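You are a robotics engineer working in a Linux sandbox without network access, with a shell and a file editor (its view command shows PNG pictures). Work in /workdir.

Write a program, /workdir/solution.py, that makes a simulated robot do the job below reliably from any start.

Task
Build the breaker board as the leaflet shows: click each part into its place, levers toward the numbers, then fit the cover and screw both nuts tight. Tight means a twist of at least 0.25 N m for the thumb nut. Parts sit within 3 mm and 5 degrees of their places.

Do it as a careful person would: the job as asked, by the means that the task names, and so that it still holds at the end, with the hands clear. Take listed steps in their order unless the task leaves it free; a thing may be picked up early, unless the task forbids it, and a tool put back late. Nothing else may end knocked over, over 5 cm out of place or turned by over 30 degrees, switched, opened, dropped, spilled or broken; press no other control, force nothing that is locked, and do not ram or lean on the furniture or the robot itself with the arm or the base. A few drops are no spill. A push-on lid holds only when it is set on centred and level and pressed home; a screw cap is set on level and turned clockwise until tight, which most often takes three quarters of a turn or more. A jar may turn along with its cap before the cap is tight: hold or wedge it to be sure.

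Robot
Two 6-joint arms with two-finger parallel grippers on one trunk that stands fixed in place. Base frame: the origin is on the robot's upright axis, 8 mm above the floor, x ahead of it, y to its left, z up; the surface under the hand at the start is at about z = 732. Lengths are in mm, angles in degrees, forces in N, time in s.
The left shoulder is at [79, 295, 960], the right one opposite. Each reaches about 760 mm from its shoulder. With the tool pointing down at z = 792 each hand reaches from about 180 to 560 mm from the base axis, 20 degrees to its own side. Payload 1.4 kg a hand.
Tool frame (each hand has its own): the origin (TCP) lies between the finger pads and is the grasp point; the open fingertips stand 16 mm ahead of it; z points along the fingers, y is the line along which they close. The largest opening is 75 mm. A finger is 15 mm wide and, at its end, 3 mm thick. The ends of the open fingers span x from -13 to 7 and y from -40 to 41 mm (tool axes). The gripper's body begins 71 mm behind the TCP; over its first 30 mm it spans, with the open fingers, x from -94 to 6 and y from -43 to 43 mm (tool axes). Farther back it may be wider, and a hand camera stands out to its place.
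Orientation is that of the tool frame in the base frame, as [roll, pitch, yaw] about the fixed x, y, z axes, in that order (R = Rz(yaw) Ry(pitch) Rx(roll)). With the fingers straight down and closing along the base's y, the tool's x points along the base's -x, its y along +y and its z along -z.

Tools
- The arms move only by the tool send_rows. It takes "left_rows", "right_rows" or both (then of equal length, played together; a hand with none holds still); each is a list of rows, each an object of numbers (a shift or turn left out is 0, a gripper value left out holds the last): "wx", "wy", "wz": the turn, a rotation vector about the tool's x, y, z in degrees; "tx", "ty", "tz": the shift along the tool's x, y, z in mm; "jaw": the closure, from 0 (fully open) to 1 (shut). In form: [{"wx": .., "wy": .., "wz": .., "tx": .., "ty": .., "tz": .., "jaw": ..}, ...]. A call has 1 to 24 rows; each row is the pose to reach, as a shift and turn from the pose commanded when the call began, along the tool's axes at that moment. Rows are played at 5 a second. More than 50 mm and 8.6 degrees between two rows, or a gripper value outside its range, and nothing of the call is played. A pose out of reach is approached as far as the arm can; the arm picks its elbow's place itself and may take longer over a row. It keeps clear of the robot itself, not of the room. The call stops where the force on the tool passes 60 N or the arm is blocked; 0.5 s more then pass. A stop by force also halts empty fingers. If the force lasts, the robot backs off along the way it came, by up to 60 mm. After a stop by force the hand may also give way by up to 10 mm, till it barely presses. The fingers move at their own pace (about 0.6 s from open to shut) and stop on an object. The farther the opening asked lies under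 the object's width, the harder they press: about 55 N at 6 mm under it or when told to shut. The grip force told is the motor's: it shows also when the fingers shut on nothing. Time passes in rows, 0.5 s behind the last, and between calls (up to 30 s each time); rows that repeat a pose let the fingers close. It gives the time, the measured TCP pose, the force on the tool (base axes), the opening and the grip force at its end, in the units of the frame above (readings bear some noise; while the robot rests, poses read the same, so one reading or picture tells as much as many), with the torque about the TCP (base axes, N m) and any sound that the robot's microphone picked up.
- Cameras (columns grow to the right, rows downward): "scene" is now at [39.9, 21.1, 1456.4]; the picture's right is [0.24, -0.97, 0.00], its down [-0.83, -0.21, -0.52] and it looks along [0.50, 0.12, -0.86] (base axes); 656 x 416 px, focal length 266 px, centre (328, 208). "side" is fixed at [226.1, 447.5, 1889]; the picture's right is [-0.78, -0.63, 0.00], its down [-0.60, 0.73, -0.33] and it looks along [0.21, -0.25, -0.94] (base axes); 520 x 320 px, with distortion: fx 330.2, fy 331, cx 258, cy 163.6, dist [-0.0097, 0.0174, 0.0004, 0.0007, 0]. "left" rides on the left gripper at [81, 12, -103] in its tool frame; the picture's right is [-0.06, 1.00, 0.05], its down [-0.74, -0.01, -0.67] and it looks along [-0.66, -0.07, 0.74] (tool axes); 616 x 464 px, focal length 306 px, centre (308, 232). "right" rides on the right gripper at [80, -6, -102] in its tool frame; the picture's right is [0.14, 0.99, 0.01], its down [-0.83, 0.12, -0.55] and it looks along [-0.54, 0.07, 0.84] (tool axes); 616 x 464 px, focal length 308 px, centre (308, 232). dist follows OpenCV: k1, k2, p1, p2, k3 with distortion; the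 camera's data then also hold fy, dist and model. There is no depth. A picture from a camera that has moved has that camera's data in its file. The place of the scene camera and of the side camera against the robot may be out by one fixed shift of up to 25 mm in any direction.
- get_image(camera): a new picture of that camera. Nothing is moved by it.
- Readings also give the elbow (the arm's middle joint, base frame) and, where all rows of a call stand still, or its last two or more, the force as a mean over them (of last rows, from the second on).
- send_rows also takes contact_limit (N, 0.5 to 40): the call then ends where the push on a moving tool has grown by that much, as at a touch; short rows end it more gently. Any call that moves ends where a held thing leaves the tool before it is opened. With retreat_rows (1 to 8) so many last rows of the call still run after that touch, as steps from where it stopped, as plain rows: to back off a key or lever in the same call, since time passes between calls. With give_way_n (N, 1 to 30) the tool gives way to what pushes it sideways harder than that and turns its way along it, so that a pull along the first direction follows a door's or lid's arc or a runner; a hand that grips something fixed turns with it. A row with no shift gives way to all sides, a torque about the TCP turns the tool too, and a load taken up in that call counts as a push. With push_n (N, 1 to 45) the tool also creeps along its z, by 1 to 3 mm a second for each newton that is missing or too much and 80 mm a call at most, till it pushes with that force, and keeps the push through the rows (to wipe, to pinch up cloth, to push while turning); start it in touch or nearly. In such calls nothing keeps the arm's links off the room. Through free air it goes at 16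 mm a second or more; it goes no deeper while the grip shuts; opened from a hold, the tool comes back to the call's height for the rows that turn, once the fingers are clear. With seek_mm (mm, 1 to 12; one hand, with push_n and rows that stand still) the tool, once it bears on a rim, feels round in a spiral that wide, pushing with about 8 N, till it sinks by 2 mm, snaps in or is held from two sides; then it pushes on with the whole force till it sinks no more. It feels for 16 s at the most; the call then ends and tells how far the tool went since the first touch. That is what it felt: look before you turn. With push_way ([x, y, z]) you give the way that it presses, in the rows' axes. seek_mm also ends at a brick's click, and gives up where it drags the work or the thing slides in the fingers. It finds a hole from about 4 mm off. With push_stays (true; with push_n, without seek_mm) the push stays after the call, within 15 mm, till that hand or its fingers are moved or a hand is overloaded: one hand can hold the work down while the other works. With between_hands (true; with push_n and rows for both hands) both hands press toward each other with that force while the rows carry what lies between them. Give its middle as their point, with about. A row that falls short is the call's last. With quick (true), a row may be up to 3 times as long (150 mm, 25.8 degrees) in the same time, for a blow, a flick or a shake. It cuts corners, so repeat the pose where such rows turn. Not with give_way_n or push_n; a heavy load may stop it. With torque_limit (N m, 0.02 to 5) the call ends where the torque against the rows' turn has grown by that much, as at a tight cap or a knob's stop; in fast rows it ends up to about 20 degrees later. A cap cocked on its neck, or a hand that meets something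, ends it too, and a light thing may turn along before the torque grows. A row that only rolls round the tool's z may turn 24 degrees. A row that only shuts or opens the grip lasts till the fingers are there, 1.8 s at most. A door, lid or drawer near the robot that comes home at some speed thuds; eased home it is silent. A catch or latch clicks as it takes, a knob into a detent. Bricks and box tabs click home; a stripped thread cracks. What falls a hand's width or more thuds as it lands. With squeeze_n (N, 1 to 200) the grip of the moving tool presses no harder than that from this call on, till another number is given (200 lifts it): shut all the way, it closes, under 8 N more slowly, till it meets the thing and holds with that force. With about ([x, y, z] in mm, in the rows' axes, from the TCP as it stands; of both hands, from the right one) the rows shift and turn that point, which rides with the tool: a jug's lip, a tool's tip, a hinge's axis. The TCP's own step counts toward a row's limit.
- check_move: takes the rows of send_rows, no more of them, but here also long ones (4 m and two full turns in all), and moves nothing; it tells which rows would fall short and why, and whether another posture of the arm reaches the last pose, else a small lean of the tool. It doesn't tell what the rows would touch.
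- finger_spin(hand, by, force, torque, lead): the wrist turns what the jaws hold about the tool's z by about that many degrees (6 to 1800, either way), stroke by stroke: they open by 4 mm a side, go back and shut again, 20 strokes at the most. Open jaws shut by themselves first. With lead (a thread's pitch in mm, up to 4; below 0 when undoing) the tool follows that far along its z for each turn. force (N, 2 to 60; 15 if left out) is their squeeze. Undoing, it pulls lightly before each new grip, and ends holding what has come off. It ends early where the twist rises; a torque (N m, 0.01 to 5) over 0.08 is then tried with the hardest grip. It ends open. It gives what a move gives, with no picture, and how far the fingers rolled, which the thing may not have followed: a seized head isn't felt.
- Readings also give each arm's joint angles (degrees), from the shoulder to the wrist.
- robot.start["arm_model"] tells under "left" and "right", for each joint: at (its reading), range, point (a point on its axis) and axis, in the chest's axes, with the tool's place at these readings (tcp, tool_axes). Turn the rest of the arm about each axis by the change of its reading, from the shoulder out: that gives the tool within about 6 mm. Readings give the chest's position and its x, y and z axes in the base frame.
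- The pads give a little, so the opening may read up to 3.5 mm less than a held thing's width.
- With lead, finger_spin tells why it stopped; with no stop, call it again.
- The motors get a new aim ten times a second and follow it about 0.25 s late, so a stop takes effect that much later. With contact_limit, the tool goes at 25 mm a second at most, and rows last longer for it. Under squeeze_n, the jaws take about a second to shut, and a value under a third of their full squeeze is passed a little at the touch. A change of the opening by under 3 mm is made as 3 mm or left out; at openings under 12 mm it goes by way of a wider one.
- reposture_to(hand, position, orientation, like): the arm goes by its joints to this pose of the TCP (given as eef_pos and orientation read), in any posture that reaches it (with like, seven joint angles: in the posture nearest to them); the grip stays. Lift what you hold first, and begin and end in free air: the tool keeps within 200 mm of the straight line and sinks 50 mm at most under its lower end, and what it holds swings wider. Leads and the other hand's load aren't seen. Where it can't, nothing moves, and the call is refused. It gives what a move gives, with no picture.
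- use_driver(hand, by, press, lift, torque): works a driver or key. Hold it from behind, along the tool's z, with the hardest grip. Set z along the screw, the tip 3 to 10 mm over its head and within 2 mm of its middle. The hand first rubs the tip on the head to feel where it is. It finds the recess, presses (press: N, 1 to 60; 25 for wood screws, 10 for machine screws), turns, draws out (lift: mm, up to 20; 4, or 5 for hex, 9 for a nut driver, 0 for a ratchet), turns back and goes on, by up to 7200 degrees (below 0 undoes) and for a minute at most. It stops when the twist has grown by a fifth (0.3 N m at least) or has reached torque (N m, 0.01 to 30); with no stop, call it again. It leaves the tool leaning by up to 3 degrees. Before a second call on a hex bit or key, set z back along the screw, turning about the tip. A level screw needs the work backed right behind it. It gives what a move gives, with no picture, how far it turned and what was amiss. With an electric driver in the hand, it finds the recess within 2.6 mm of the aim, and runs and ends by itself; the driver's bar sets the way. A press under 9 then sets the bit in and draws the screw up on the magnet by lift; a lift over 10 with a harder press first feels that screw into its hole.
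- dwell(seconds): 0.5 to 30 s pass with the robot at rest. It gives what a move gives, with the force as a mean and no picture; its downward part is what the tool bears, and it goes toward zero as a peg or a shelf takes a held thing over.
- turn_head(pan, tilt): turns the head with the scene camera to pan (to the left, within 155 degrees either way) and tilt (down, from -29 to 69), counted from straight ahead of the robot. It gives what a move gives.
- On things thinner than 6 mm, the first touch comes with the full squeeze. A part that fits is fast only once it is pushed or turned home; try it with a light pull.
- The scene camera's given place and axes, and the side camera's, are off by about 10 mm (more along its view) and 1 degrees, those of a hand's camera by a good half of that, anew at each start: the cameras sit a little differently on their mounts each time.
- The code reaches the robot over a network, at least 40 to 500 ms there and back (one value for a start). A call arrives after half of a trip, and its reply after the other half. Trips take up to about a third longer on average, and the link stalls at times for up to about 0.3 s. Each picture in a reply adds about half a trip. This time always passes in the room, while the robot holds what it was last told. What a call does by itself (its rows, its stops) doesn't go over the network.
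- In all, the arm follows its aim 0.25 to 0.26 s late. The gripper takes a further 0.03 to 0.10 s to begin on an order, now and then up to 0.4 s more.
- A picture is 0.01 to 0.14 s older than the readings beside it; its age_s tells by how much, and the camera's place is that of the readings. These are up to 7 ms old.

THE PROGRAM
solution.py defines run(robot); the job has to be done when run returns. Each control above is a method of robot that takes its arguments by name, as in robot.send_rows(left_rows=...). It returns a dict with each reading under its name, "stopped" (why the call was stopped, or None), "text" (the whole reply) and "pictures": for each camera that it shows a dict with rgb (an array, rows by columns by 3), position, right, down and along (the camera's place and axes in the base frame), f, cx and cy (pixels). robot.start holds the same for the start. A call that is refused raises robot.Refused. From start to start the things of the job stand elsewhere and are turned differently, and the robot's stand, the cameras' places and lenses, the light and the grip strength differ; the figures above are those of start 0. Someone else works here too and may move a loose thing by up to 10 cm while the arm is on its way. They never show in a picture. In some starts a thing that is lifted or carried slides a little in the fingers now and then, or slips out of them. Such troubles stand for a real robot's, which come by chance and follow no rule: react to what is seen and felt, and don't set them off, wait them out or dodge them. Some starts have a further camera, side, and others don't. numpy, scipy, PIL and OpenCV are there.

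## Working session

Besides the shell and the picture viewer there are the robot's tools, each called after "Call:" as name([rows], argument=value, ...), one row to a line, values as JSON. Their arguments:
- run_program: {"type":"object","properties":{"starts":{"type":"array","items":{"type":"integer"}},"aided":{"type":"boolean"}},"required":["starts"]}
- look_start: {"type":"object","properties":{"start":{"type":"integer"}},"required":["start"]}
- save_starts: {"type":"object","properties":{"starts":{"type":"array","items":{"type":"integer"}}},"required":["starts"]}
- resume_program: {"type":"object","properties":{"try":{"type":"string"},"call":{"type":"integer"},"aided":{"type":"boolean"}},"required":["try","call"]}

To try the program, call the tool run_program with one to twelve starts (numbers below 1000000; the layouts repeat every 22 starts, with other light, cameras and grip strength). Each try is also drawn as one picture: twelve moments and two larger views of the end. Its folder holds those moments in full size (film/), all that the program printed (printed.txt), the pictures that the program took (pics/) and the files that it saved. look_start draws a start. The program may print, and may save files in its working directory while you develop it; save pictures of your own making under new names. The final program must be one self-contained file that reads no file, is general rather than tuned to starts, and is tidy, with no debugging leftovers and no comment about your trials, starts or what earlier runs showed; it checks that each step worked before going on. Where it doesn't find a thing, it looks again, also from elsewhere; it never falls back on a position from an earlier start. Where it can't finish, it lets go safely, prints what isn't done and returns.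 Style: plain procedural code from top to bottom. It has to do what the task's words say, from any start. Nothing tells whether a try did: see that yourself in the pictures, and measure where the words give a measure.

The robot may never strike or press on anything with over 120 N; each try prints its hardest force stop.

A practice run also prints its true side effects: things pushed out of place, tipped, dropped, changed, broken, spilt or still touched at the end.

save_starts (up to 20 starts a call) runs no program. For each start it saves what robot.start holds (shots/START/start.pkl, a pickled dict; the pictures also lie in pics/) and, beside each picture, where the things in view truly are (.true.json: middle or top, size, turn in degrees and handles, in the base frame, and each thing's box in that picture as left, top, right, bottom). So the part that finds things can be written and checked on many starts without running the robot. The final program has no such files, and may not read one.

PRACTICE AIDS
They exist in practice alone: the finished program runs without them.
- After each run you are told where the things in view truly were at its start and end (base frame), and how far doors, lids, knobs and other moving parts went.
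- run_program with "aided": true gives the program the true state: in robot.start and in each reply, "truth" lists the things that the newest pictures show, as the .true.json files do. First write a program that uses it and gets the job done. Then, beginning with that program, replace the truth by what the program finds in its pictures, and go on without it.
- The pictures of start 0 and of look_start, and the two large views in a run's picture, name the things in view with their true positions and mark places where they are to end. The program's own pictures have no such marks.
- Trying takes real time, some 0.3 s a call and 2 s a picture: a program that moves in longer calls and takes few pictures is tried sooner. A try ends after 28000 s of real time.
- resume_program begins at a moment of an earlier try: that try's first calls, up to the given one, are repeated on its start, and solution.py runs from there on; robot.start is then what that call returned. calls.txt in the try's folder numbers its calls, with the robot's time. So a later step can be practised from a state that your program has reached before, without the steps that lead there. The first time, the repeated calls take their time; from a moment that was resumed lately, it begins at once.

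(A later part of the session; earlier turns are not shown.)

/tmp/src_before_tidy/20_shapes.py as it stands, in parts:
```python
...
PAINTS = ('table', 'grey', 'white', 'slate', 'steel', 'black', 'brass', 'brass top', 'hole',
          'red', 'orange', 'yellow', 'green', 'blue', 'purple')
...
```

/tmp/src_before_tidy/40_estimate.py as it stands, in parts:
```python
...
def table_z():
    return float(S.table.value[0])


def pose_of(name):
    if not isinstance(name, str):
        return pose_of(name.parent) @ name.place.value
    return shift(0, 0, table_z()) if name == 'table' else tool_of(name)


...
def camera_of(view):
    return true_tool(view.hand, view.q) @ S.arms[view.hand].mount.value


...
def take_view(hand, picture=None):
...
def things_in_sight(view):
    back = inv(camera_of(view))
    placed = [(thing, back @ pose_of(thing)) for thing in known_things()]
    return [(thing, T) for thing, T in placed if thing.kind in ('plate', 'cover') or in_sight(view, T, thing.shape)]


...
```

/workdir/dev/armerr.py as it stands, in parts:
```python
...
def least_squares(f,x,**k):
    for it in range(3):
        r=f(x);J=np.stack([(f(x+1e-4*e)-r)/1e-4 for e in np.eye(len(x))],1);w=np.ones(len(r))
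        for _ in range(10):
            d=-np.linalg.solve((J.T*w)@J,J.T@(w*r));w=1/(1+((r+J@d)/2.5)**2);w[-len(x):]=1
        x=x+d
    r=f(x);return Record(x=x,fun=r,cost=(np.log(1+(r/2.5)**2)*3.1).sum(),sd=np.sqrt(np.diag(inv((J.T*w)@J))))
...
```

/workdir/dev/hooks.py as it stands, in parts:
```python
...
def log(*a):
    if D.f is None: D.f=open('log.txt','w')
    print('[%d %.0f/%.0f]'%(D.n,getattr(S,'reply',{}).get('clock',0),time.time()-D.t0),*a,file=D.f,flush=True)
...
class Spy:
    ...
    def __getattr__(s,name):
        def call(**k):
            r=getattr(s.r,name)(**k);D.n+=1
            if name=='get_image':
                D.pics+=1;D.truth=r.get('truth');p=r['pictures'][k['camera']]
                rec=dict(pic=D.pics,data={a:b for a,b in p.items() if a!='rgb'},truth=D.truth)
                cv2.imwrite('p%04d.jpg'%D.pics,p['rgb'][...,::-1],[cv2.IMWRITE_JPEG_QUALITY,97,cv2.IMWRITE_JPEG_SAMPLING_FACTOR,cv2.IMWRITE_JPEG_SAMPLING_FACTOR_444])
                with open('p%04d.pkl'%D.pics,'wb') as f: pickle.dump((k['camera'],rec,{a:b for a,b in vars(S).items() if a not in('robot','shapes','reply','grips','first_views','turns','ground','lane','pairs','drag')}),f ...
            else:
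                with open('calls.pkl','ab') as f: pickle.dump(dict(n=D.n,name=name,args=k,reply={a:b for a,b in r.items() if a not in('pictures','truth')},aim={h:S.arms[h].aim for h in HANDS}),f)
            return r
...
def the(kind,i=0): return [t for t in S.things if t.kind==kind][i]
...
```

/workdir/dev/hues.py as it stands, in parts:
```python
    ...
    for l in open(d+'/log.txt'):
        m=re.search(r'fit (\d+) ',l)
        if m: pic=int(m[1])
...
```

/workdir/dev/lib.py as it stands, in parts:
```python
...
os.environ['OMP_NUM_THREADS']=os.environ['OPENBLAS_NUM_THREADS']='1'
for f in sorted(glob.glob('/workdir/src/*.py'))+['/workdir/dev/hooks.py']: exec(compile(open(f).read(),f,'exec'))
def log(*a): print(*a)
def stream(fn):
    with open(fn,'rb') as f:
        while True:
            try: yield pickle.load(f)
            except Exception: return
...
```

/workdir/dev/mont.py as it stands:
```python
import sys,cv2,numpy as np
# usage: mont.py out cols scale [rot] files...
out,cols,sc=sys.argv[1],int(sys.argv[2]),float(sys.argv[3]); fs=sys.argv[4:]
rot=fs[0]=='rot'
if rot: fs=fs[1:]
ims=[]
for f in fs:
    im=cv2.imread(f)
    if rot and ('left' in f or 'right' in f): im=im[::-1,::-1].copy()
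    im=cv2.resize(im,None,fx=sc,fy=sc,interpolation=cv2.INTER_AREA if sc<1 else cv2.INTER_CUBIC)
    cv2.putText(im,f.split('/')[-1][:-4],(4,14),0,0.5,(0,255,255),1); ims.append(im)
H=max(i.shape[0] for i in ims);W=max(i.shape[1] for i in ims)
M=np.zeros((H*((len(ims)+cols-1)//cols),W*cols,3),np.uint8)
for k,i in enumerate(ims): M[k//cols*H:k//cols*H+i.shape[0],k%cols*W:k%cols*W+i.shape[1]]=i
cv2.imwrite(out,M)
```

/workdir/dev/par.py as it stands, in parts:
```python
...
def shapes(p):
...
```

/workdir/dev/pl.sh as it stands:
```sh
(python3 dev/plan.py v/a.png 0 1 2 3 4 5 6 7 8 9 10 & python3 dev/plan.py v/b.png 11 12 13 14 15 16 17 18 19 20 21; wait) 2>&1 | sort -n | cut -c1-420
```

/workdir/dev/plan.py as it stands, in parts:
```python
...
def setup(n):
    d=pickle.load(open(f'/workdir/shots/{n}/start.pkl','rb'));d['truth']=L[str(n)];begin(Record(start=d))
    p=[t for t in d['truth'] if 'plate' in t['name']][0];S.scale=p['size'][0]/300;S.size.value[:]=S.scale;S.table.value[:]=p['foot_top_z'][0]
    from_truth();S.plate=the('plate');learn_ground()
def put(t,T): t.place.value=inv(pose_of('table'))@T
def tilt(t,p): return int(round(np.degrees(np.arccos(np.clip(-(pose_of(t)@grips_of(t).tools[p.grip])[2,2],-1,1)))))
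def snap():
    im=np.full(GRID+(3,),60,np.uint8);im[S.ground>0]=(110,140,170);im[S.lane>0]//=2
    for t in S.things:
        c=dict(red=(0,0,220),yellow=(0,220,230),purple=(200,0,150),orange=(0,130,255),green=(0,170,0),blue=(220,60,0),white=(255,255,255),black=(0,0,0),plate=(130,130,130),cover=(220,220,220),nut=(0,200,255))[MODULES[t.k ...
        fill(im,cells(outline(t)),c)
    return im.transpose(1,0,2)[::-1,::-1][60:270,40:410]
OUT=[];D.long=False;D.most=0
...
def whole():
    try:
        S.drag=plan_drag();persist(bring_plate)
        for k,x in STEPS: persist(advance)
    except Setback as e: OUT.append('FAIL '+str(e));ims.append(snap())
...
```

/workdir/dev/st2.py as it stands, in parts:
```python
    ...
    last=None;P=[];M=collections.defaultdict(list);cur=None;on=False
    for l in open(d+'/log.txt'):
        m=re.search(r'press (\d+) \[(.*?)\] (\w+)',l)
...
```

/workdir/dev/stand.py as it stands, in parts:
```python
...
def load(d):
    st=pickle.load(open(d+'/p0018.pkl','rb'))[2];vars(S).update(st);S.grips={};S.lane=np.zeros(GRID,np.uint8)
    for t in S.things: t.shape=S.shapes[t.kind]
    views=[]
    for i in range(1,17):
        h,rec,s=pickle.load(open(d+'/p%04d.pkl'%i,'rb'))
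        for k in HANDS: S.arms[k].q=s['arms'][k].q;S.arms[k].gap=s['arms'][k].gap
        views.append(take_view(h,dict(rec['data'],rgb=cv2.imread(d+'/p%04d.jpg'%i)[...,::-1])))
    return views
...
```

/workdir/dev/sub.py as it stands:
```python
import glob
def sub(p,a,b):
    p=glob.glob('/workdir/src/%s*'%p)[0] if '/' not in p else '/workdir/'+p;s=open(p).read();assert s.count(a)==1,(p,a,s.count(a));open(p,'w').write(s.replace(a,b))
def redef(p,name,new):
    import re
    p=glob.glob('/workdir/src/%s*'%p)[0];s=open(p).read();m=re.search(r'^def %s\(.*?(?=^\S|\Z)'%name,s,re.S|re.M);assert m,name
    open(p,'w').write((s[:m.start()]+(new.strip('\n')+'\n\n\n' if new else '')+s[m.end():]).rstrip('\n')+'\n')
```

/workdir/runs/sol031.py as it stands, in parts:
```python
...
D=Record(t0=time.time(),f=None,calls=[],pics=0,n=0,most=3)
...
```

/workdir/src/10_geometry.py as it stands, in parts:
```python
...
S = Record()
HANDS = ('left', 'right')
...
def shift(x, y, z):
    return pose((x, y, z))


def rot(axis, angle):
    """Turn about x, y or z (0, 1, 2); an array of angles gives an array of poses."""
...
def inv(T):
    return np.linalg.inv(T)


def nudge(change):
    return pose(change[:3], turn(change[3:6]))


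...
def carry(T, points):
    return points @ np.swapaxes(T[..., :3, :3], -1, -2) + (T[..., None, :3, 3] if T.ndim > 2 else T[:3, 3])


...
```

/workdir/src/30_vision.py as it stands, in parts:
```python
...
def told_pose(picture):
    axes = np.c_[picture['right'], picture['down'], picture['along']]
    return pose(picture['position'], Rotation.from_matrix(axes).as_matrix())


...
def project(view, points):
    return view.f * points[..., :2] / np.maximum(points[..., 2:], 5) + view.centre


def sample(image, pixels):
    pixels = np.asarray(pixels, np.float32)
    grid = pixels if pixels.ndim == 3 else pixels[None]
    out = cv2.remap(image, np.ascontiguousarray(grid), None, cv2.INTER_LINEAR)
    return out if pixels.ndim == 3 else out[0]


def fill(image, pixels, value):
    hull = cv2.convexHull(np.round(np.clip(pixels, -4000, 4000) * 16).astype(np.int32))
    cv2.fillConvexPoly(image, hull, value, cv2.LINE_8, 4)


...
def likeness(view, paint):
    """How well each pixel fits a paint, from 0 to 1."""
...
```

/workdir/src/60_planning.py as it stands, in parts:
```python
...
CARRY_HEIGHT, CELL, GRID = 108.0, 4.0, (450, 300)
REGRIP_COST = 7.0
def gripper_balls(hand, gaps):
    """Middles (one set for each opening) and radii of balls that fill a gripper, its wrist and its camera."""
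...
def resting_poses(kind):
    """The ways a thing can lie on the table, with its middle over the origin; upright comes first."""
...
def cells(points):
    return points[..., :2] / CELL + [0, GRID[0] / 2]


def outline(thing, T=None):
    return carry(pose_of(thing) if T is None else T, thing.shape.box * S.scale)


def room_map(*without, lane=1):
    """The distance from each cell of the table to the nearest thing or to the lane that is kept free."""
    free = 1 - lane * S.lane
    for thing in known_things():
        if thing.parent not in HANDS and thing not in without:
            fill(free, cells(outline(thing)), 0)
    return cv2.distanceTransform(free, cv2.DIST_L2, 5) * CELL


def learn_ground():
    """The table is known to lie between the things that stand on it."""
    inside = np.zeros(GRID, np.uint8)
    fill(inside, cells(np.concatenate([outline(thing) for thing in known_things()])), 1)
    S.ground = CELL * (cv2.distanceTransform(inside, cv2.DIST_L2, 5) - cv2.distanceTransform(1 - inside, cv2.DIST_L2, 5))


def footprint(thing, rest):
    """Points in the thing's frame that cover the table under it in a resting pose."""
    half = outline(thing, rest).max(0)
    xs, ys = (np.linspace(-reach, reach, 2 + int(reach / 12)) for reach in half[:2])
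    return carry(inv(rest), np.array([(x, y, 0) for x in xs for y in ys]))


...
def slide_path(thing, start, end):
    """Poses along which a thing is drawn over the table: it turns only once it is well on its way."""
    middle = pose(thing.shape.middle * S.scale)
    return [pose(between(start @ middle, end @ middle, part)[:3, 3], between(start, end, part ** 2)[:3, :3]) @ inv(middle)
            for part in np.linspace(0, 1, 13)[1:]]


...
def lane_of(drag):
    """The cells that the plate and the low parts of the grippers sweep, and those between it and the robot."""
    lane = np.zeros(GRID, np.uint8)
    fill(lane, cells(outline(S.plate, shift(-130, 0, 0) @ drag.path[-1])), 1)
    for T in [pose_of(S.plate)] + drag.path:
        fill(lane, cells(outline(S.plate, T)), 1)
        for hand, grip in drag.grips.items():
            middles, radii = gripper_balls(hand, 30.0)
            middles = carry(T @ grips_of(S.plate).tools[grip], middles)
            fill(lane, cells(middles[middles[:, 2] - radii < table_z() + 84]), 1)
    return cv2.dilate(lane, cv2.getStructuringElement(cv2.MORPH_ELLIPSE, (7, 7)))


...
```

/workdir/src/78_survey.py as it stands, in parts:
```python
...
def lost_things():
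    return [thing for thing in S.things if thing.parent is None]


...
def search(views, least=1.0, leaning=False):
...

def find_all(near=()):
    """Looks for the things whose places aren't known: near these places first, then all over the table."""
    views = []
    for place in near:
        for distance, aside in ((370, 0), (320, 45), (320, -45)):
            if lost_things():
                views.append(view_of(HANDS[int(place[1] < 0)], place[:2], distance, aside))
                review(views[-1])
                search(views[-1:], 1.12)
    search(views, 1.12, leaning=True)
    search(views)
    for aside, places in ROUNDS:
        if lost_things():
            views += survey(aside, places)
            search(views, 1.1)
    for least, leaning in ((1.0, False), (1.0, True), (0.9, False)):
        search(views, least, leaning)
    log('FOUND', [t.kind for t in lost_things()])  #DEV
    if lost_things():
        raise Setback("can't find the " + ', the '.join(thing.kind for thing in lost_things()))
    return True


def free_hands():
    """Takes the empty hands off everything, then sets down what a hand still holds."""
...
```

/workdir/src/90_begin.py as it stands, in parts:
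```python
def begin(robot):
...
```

View /workdir/v/a.png

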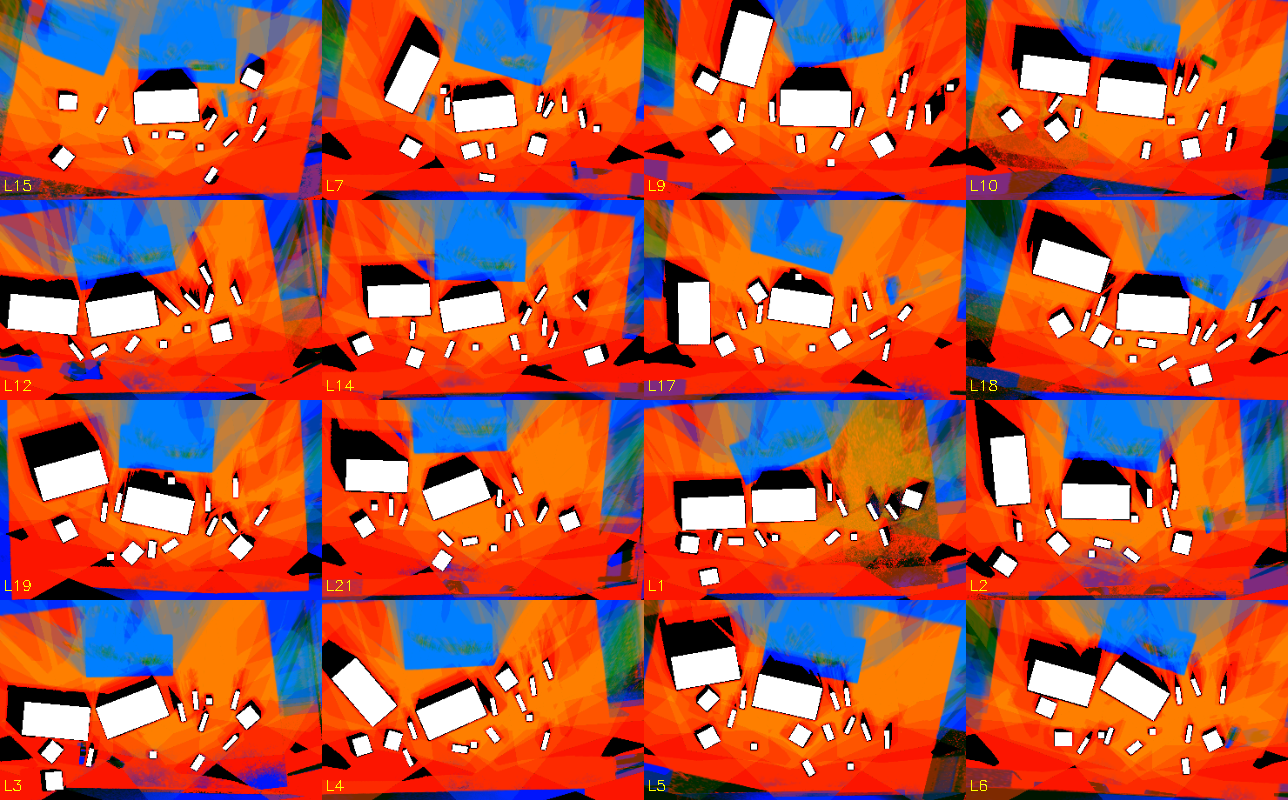

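```bash
cd /workdir && cat > /tmp/ed.py <<'EOF'
exec(open('/workdir/dev/sub.py').read())
sub('78','''def find_all(near=()):''','''def find_leaflet(views):
    """Marks the cells of the table that look pale from all sides though no part is there: the leaflet's stand takes them."""
    rows, columns = np.indices(GRID)
    points = np.stack([columns * CELL, (rows - GRID[0] / 2) * CELL, np.full(GRID, table_z())], -1)
    seen, pale = np.zeros((2, *GRID))
    for view in views:
        clear = view.free.copy()
        for thing, T in things_in_sight(view):
            for hull in thing.shape.hulls:
                fill(clear, project(view, carry(T, hull * S.scale)), 0)
        pixels = project(view, carry(inv(camera_of(view)), points))
        seen += sample(clear, pixels)
        pale += sample(clear * likeness(view, PAINTS.index('grey')), pixels)
    taken = cv2.morphologyEx(np.uint8(pale > 0.7 * seen + 0.5), cv2.MORPH_CLOSE, disc(5))
    S.leaflet = cv2.dilate(cv2.erode(taken, disc(9)), disc(13))


def find_all(near=()):''')
sub('78','''in lost_things()))
    return True''','''in lost_things()))
    if S.ground is None:
        learn_ground()
        find_leaflet(views)
    return True''')
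sub('90',"    learn_ground()\n","")
sub('60','''def outline(thing, T=None):''','''def disc(width):
    return cv2.getStructuringElement(cv2.MORPH_ELLIPSE, (width, width))


def outline(thing, T=None):''')
sub('60',"cv2.dilate(lane, cv2.getStructuringElement(cv2.MORPH_ELLIPSE, (7, 7)))","cv2.dilate(lane, disc(7))")
sub('60','''to the nearest thing or to the lane that is kept free."""
    free = 1 - lane * S.lane''','''to the nearest thing, the leaflet or the lane that is kept free."""
    free = 1 - (S.leaflet | lane * S.lane)''')
sub('dev/hooks.py',"'pairs','drag')","'pairs','drag','leaflet')")
sub('dev/plan.py',"S.plate=the('plate');learn_ground()","S.plate=the('plate');learn_ground();S.leaflet=S.lane*0")
sub('dev/plan.py',"im[S.lane>0]//=2","im[S.lane>0]//=2;im[S.leaflet>0]=(255,200,120)")
EOF
python3 /tmp/ed.py; grep -n "learn_ground" src/*.py dev/*.py dev/*.sh | cut -c1-140; grep -n -m3 "FOUND\|  fit" runs/031_start103/log.txt | head -3;  grep -A3 -m1 "^.*DRAG" runs/031_start103/log.txt | cut -c1-150
cat > dev/plan2.py <<'EOF'
# offline planner from the recorded surveys of dev runs, with the leaflet: plan2.py out seed starts...
import sys;ARG=sys.argv[1:];__name__='x'
exec(open('/workdir/dev/plan.py').read())
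import re
def note_fit(*a): pass
def load(n):
    d=sorted(glob.glob('/workdir/runs/03[0-8]_start%d'%n))[-1];k=int(re.search(r' fit (\d+) ',open(d+'/log.txt').read().partition('DRAG')[2])[1])
    begin(Record(start=pickle.load(open(f'/workdir/shots/{n%22}/start.pkl','rb'))));vars(S).update(pickle.load(open(d+'/p%04d.pkl'%k,'rb'))[2])
    for t in S.things: t.shape=S.shapes[t.kind];t.tried=0.;t.fast=False
    views=[]
    for i in range(1,k):
        h,rec,s=pickle.load(open(d+'/p%04d.pkl'%i,'rb'))
        for a in HANDS: S.arms[a].q=s['arms'][a].q;S.arms[a].gap=s['arms'][a].gap
        views.append(take_view(h,dict(rec['data'],rgb=cv2.imread(d+'/p%04d.jpg'%i)[...,::-1])))
    learn_ground();find_leaflet(views)
PATHS=[]
def draw(t,grips,end):
    if t is not S.plate:
        P=[pose_of(t)]+slide_path(t,pose_of(t),end);PATHS.append(P);f=cells(carry(np.array(P[1:]),footprint(t,resting_poses('cover')[0])))
        OUT.append('[cover room %.0f leaf %.0f]'%(sample(room_map(t),f).min(),sample(cv2.distanceTransform(1-S.leaflet,cv2.DIST_L2,5)*CELL,f).min()))
    put(t,end)
pics=[]
for n in map(int,ARG[2:]):
    load(n);S.random=np.random.default_rng(int(ARG[1]));OUT.clear();PATHS.clear();t0=time.time();whole()
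    print('L%d:'%(n%22),' '.join(o for o in OUT if 'cov' in o or 'FAIL' in o),len(OUT),'%.0fs'%(time.time()-t0),flush=True)
    im=np.full(GRID+(3,),60,np.uint8);im[S.ground>0]=(110,140,170);im[S.leaflet>0]=(255,200,120);fill(im,cells(outline(S.plate)),(130,130,130))
    for P,c in zip(PATHS,[(0,0,255),(0,255,0),(255,0,255),(0,255,255),(255,255,255)]*5):
        for T in P[::3]: cv2.polylines(im,[cv2.convexHull(np.int32(cells(outline(the('cover'),T))))],True,c)
    im=cv2.resize(np.ascontiguousarray(im.transpose(1,0,2)[::-1,::-1][40:270,40:410]),None,fx=.87,fy=.87,interpolation=cv2.INTER_AREA);cv2.putText(im,'L%d'%(n%22),(3,190),0,.5,(0,255,255));pics.append(im)
pics+=[pics[0]*0]*(-len(pics)%4);cv2.imwrite(ARG[0],np.vstack([np.hstack(pics[i:i+4]) for i in range(0,len(pics),4)]))
EOF
cat > dev/pl2.sh <<'EOF'
(python3 dev/plan2.py v/a.png $1 66 67 68 69 70 71 72 73 74 75 76 & python3 dev/plan2.py v/b.png $1 77 78 79 80 103 82 83 84 85 86 87; wait) 2>&1 | sort -V | cut -c1-330
python3 -c "
import cv2,numpy as np;cv2.imwrite('v/a.png',np.vstack([cv2.imread('v/a.png'),cv2.imread('v/b.png')]))"
EOF
time bash dev/pl2.sh 1
```

```text
src/60_planning.py:174:def learn_ground():
src/78_survey.py:133:        learn_ground()
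dev/e30.py:38:    persist(find_all);against_truth(S.robot.start.get('truth'));learn_ground();S.drag=plan_drag();persist(bring_plate)
dev/e4.py:14:        find_all();against_truth(robot.start['truth']);learn_ground()
dev/plan.py:7:    from_truth();S.plate=the('plate');learn_ground();S.leaflet=S.lane*0
17:[34 86/139]     fit 17 light breaker OK m0.96 n176 s1.1 [-1.8 -0.  -2.1 -0.2  0.2 -0. ]
18:[34 86/139]     fit 17 neutral bar None
19:[34 86/139]     fit 17 nut OK m0.90 n51 s0.4 [-0.3 -0.5 -0.1  0.   0.1 -0.1]
[64 139/196] DRAG [330.    25.   736.01] 16.88903465980501 ['plug breaker', 'neutral bar', 'light breaker', 'nut', 'nut']
[64 139/198] PLAN nut>r7:8 q[18 31 29 22 -4 33] at[ 357 -185] to[ 292 -312]
[66 160/210]     fit 33 plate OK m0.85 n486 s1.6 [-1.7 -0.5  0.1 -0.4  0.5 -0. ]
[66 160/210]     fit 33 nut OK m0.86 n62 s2.2 [ 1.2 -0.5 -1.9  0.2 -0.2  0.2]




AttributeError: 'types.SimpleNamespace' object has no attribute 'Refused'
AttributeError: 'types.SimpleNamespace' object has no attribute 'Refused'
During handling of the above exception, another exception occurred:
During handling of the above exception, another exception occurred:
L0: cov>l53:21 [cover room 51 leaf 51] 34 22s
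L11: cov>l45:25 [cover room 14 leaf 14] cov!l23:13 33 20s
L12:  33 23s
L13: cov>l37:20 [cover room 14 leaf 62] 33 20s
L14: cov>l37:19 [cover room 44 leaf 44] 32 19s
Traceback (most recent call last):
Traceback (most recent call last):
Traceback (most recent call last):
Traceback (most recent call last):
ValueError: zero-size array to reduction operation minimum which has no identity
x.Setback: no hand can get at the main switch
  File "/workdir/dev/plan2.py", line 24, in <module>
  File "/workdir/dev/plan2.py", line 24, in <module>
  File "/workdir/src/60_planning.py", line 258, in plan_move
  File "/workdir/src/60_planning.py", line 381, in plan_next
  File "/workdir/src/80_job.py", line 8, in carry_out
  File "/workdir/src/80_job.py", line 33, in bring_plate
  File "/workdir/src/80_job.py", line 56, in advance
  File "/workdir/src/80_job.py", line 73, in persist
  File "/workdir/src/80_job.py", line 73, in persist
  File "/workdir/src/80_job.py", line 75, in persist
  File "/workdir/src/80_job.py", line 75, in persist
  File "<string>", line 32, in whole
  File "<string>", line 33, in whole
    best, middle = plan_move(thing, goal_costs(thing, seats), direct), middle_of(thing)[:2]
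    except (Setback, S.robot.Refused, ValueError):
    except (Setback, S.robot.Refused, ValueError):
    if best.cost < picks.min() + onward.min() + REGRIP_COST + 6 or np.isinf(onward.min(initial=np.inf)):
    if not carry_out(plan):
    if step(*arguments):
    if step(*arguments):
    load(n);S.random=np.random.default_rng(int(ARG[1]));OUT.clear();PATHS.clear();t0=time.time();whole()
    load(n);S.random=np.random.default_rng(int(ARG[1]));OUT.clear();PATHS.clear();t0=time.time();whole()
    plan = plan_next(thing, seats_of(thing.kind), direct=False)
    raise Setback(f'no hand can get at the {plan.thing.kind}')
    return umr_minimum(a, axis, None, out, keepdims, initial, where)
       ~~~~^^^^^^^^^^^^
       ~~~~^^^^^^^^^^^^
           ~~~~~~~~~^^^^^^
                   ~~~~~~~~~^^^^^^^^^^^^^^^^^^^^^^^^^^^^^^^^^^^^^^^^^
                                 ~~~~~~~~~~^^
                                                                                                 ~~~~~^^
                                                                                                 ~~~~~^^
                     ^^^^^^^^^^^^^^^
                     ^^^^^^^^^^^^^^^Traceback (most recent call last):
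  File "<string>", line 2, in <module>
    import cv2,numpy as np;cv2.imwrite('v/a.png',np.vstack([cv2.imread('v/a.png'),cv2.imread('v/b.png')]))
                                                 ~~~~~~~~~^^^^^^^^^^^^^^^^^^^^^^^^^^^^^^^^^^^^^^^^^^^^^^^
    return _nx.concatenate(arrs, 0, dtype=dtype, casting=casting)
           ~~~~~~~~~~~~~~~^^^^^^^^^^^^^^^^^^^^^^^^^^^^^^^^^^^^^^^
ValueError: all the input array dimensions except for the concatenation axis must match exactly, but along dimension 1, the array at index 0 has size 1288 and the array at index 1 has size 1296

real	1m37.942s
user	2m6.464s
sys	0m1.203s
```

View /workdir/v/a.png

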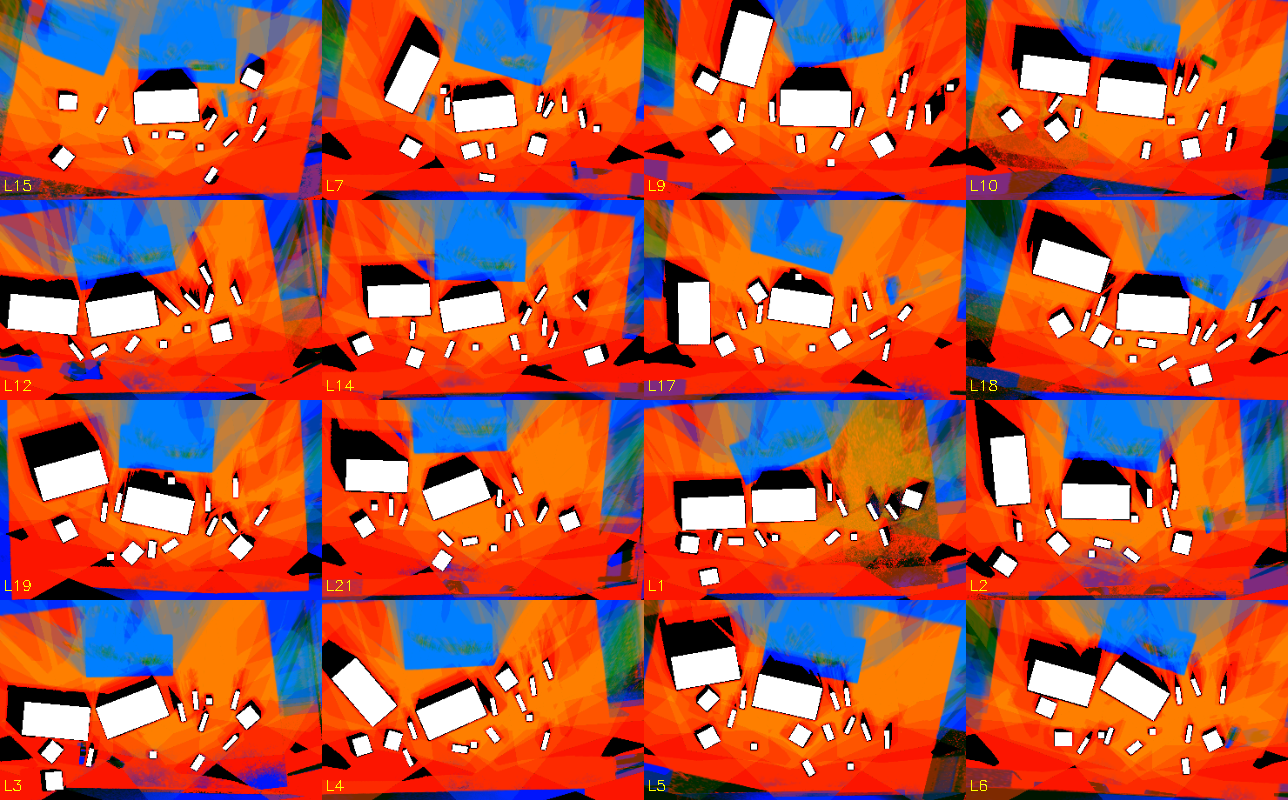

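```bash
cd /workdir && cat > /tmp/ed.py <<'EOF'
exec(open('/workdir/dev/sub.py').read())
sub('dev/plan2.py',"begin(Record(start=","begin(Record(Refused=KeyError,start=")
sub('60',"if best.cost < picks.min() + onward.min() + REGRIP_COST + 6 or np.isinf(onward.min(initial=np.inf)):","if np.isinf(onward.min(initial=np.inf)) or best.cost < picks.min() + onward.min() + REGRIP_COST + 6:")
EOF
python3 /tmp/ed.py; time bash dev/pl2.sh 1
```

```text
L0: cov>l53:21 [cover room 51 leaf 51] 34 22s
L1: FAIL a step is getting nowhere 26 37s
L2: cov>l53:35 [cover room 7 leaf 13] cov>l38:22 [cover room 14 leaf 93] 34 21s
L3: cov>l15:15 [cover room 73 leaf 144] 34 22s
L4: cov>l30:21 [cover room 50 leaf 134] cov!l15:10 34 20s
L5: cov>l53:26 [cover room 62 leaf 70] 31 19s
L6: cov>l53:28 [cover room 9 leaf 85] cov!r23:10 34 22s
L7: cov>l52:27 [cover room 34 leaf 72] cov!l0:11 36 22s
L8: cov>l37:20 [cover room 26 leaf 26] cov!l23:11 34 25s
L9: cov>l67:33 [cover room 43 leaf 43] 34 22s
L10: cov>l52:21 [cover room 18 leaf 39] 32 25s
L11: cov>l45:25 [cover room 14 leaf 14] cov!l23:13 33 20s
L12:  33 23s
L13: cov>l37:20 [cover room 14 leaf 62] 33 20s
L14: cov>l37:19 [cover room 44 leaf 44] 32 19s
L15: FAIL no hand can get at the main switch 14 8s
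L16: cov>l53:25 [cover room 29 leaf 29] cov!l23:11 34 23s
L17: cov>l23:17 [cover room 73 leaf 81] 31 26s
L18: cov>l60:26 [cover room 33 leaf 106] 31 20s
L19: cov>l53:22 [cover room 49 leaf 49] 32 20s
L20: cov>l38:28 [cover room 32 leaf 41] cov!l30:11 34 24s
L21: cov>l53:31 [cover room 10 leaf 45] cov>l38:19 [cover room 44 leaf 120] 34 24s
real	4m32.321s
user	8m27.958s
sys	0m2.072s
```

View /workdir/v/a.png

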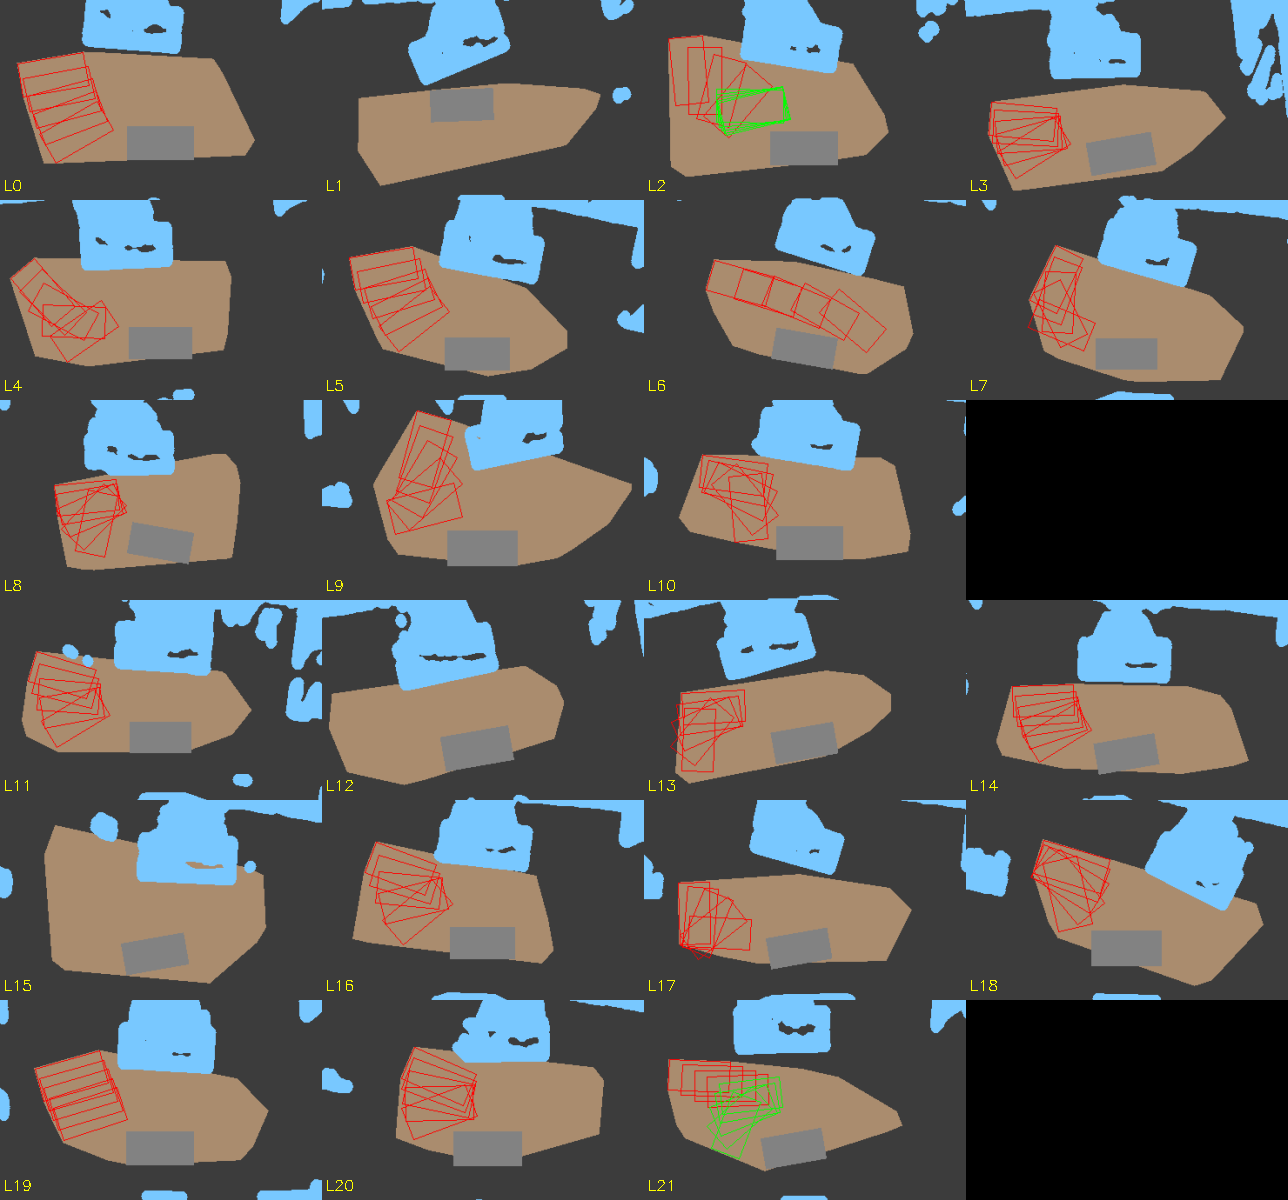

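```bash
cd /workdir && cat > dev/near.py <<'EOF'
# near.py RUN_startN...: how near hands and loads came to the leaflet cells (plan view), from the rows sent
import sys;RUNS=sys.argv[1:];sys.argv=['x','v/c.png','1']
exec(open('/workdir/dev/plan2.py').read().partition('pics=[]')[0])
for r in RUNS:
    n=int(r);load(n);d=sorted(glob.glob('/workdir/runs/03[0-8]_start%d'%n))[-1]
    _,lab,st,_=cv2.connectedComponentsWithStats(S.leaflet[:,:260]);M=np.zeros(GRID,np.uint8);M[:,:260]=lab==1+st[1:,4].argmax();M=cv2.morphologyEx(M,cv2.MORPH_CLOSE,disc(21))
    dist=CELL*(cv2.distanceTransform(1-M,cv2.DIST_L2,5)-cv2.distanceTransform(M,cv2.DIST_L2,5))+8
    out=[];last=0;pic=0;held={}
    for c in stream(d+'/calls.pkl'):
        if c['n']-last>1:
            pic+=c['n']-last-1;s=pickle.load(open(d+'/p%04d.pkl'%pic,'rb'))[2];held={t.parent:t for t in s['things'] if t.parent in HANDS}
        last=c['n']
        for h in HANDS:
            rows=c['args'].get(h+'_rows')
            if not rows: continue
            T=np.array([c['aim'][h]@nudge(np.array([x.get(k,0.) for k in('tx','ty','tz','wx','wy','wz')])) for x in rows])
            m,rad=gripper_balls(h,40.);P=carry(T,m);g=sample(dist,cells(P))-rad;g[P[...,0]<50]=999;i=np.unravel_index(g.argmin(),g.shape);out.append((g.min(),c['n'],h[0],'hand',P[i]))
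            if h in held:
                t=held[h];P=carry(T@t.place.value,S.shapes[t.kind].edges[::3,:3]*S.scale);g=sample(dist,cells(P));g[P[...,0]<50]=999;i=np.unravel_index(g.argmin(),g.shape);out.append((g.min(),c['n'],h[0],t.kind,P[i]))
    best={}
    for o in sorted(out,key=lambda o:o[0]): best.setdefault(o[3],o)
    print(n,'L%d'%(n%22),*['| %s %.0f @%d%s %s'%(o[3][:5],o[0],o[1],o[2],np.round(o[4]-[0,0,table_z()]).astype(int)) for o in best.values() if o[0]<45],flush=True)
EOF
(python3 dev/near.py 66 67 68 69 70 71 72 73 74 75 76 2718 64000 777001 123456 31415 999983 & python3 dev/near.py 77 78 79 80 103 82 83 84 85 86 87 880011 500007 123478 4242 90210 55555; wait) 2>&1 | sort -k2 -V | cut -c1-200
cat > /tmp/l1.py <<'EOF'
import sys;sys.argv=['x','v/c.png','1']
exec(open('/workdir/dev/plan2.py').read().partition('pics=[]')[0])
load(67);S.random=np.random.default_rng(1);D.long=True;whole();print('\n'.join(OUT[:14]))
cv2.imwrite('/workdir/v/c.png',cv2.resize(np.ascontiguousarray(ims[-1]),None,fx=2,fy=2))
EOF
python3 /tmp/l1.py
```

```text
66 L0 | hand 14 @1067r [785 -58  95]
67 L1 | hand 34 @299l [617 288 223]
68 L2 | hand 39 @740r [ 691 -191  249]
64000 L2 | hand 43 @766r [ 692 -192  238]
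69 L3 | hand 21 @57r [ 556 -579  257]
70 L4 | surge 39 @499r [705 -55 135]
777001 L5 | hand 3 @518r [ 647 -238  199] | stove 39 @532r [ 623 -203  155]
55555 L5 | hand 4 @498r [ 647 -239  197] | stove 40 @510r [ 623 -206  154]
71 L5 | hand 4 @500r [ 646 -236  197] | stove 39 @516r [ 621 -214  153]
72 L6 | plug  16 @682r [ 684 -261  141] | hand 34 @669r [ 669 -275  149]
73 L7 | hand 13 @54r [ 626 -244  235] | plug  45 @735r [ 603 -249  133]
74 L8 | earth -3 @410r [703 -44 140] | hand 40 @410r [666 -79 247]
75 L9 | cover 25 @1240r [ 744 -201  178]
76 L10
90210 L10
880011 L11 | hand 10 @864r [ 685 -215  205]
77 L11 | hand -16 @60r [ 515 -590  265]
2718 L12 | cover -66 @1033l [703 319 147] | hand 17 @1017l [596 327 217] | surge 32 @594r [693 -79 135]
78 L12 | cover -67 @962l [706 320 172] | hand 20 @948l [592 345 231]
500007 L13
79 L13 | cover 29 @1055l [655 301 144]
80 L14
123456 L14 | hand 32 @845r [ 627 -203  278] | cover 42 @1067l [630 187 132]
123478 L14 | hand 39 @660r [ 621 -200  277]
103 L15 | hand -38 @941l [695  73 242]
82 L16 | hand 38 @767r [ 669 -206  222] | plug  39 @783r [ 683 -215  124]
83 L17 | hand 15 @1460l [718  -6 104]
999983 L17 | hand 17 @1062l [715  -3  87]
4242 L18 | hand -46 @97r [ 569 -432  219] | plug  -30 @670r [ 576 -429  138] | neutr -10 @97r [ 551 -448  109]
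84 L18 | hand -61 @766r [ 600 -428  231] | plug  -23 @746r [ 576 -410  138] | neutr -17 @100r [ 555 -441  106]
85 L19 | hand 15 @1146r [691 -45 151] | nut 38 @1156r [682  -7 149]
86 L20 | earth 20 @478r [ 751 -304  150] | hand 40 @458r [ 715 -299  222]
31415 L21
87 L21
sura>l0:9 q[-10  37  12  40   0 -43] at[399 203] to[288 344]
nut>l7:9 q[-22  40  13  34   7 -82] at[405 134] to[308 448]
neul>l0:27 q[-4 32 30 26  0 87] at[386 316] to[271 506]
earb>r0:23 q[ 32  40  16  33   0 -98] at[ 405 -128] to[ 373 -297]
gey >l0:17 q[12 34 14 41  0 30] at[384 397] to[284 296]
sura>l8:12 q[ 16   7  51  30   7 -85] at[288 344] to[268 348]
nut>l15:11 q[ 30  24  43  13  12 -52] at[308 448] to[304 436]
nut>l0:11 q[22 29 35 24  0 47] at[304 436] to[300 424]
nut>l0:11 q[ 33  28  37  24   0 -40] at[300 424] to[300 436]
sura>l7:10 q[ 19  21  41  33  -2 -21] at[268 348] to[268 356]
sura>l7:10 q[ 22  21  41  33  -3 -23] at[268 356] to[256 348]
nut>l8:10 q[25 24 42 19 -6 68] at[300 436] to[300 436]
nut>l0:10 q[22 28 37 23  0 52] at[300 436] to[296 436]
nut>l0:11 q[ 35  29  36  24   0 -37] at[296 436] to[300 440]
```

View /workdir/v/c.png

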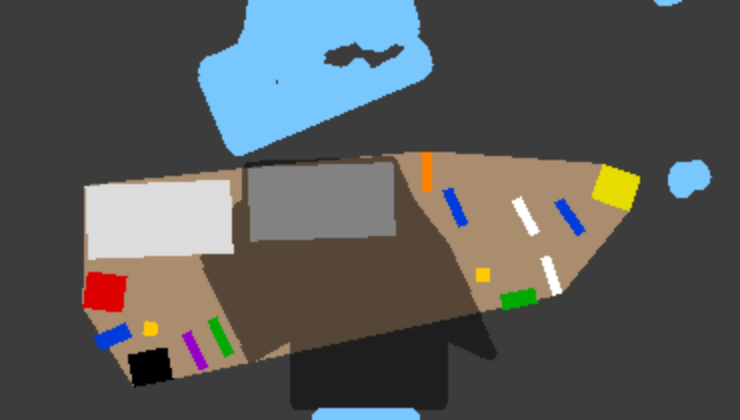

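```bash
cd /workdir && cat > /tmp/lean.py <<'EOF'
exec(open('/workdir/dev/lib.py').read())
import json
from scipy.optimize import least_squares
L=json.load(open('/workdir/dev/layouts.json'))
for n in range(22):
    d=pickle.load(open(f'/workdir/shots/{n}/start.pkl','rb'));p=d['pictures']['scene'];z=[t for t in L[str(n)] if 'plate' in t['name']][0]['foot_top_z'][0]
    g=cv2.cvtColor(p['rgb'],cv2.COLOR_RGB2GRAY);best=None
    for th in range(120,250,8):
        for c in cv2.findContours(np.uint8(g>th),cv2.RETR_LIST,cv2.CHAIN_APPROX_NONE)[0]:
            a=cv2.contourArea(c)
            if 5000<a<25000:
                q=cv2.approxPolyDP(c,3,True)
                if len(q)==4 and q.min()>2: best=q[:,0].astype(float)
    if best is None: continue
    q=best[np.argsort(best[:,1])];q=np.r_[q[:2][np.argsort(q[:2,0])],q[2:][np.argsort(q[2:,0])]]
    C=inv(told_pose(p))
    def f(v):
        P=carry(C@shift(v[0],v[1],z+3)@rot(2,v[2])@rot(1,v[3]),np.array([(0,v[4],v[5]),(0,-v[4],v[5]),(0,v[4],0),(0,-v[4],0)]));return (p['f']*P[:,:2]/P[:,2:]+[p['cx'],p['cy']]-q).ravel()
    r=least_squares(f,[750,0,0,20,220,300]);print(n,r.x.round(0),round(np.abs(r.fun).max(),1))
EOF
python3 /tmp/lean.py
```

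```text
5 [718. -60. -11.  30. 225. 319.] 0.1
```

```bash
cd /workdir && sed -i 's/q=cv2.approxPolyDP(c,3,True)/q=cv2.approxPolyDP(cv2.convexHull(c),3,True)/; s/range(120,250,8)/range(100,250,5)/; s/5000<a<25000/4000<a<40000/' /tmp/lean.py && python3 /tmp/lean.py; python3 dev/mont.py v/a.png 2 1 runs/039_start405164/film/00_0s.png $(ls runs/039_start405164/film/11*)
```

```text
0 [834. 148.  -3.  28. 223. 303.] 2.1
2 [ 217. -350.   17.   75.  211.  181.] 42.6
3 [ 683. -771.   21.   65.   83.  325.] 16.7
4 [752. 158.   4.  32. 205. 288.] 0.2
5 [742. -64. -11.  31. 229. 306.] 0.5
7 [ 200. -845.  -62.  115.  101. 2651.] 16.1
8 [ 77. 401.  41.  27.  52. 188.] 6.0
11 [ 608. -934.  108.   59.  -20.  884.] 16.9
13 [122. 425.  44.  48.  54. 199.] 8.7
14 [878.  18. -23.  34. 267. 188.] 22.2
16 [ 688. -987.  106.   64.  -23.  914.] 16.1
18 [  404. -1161.  -121.   -56.   181.   454.] 38.0
19 [792.  42. -10.  25. 230. 264.] 8.6
20 [  583. -1037.    12.   105.   115.   757.] 0.7
21 [946.  75.  16.  22. 235. 250.] 10.1
```

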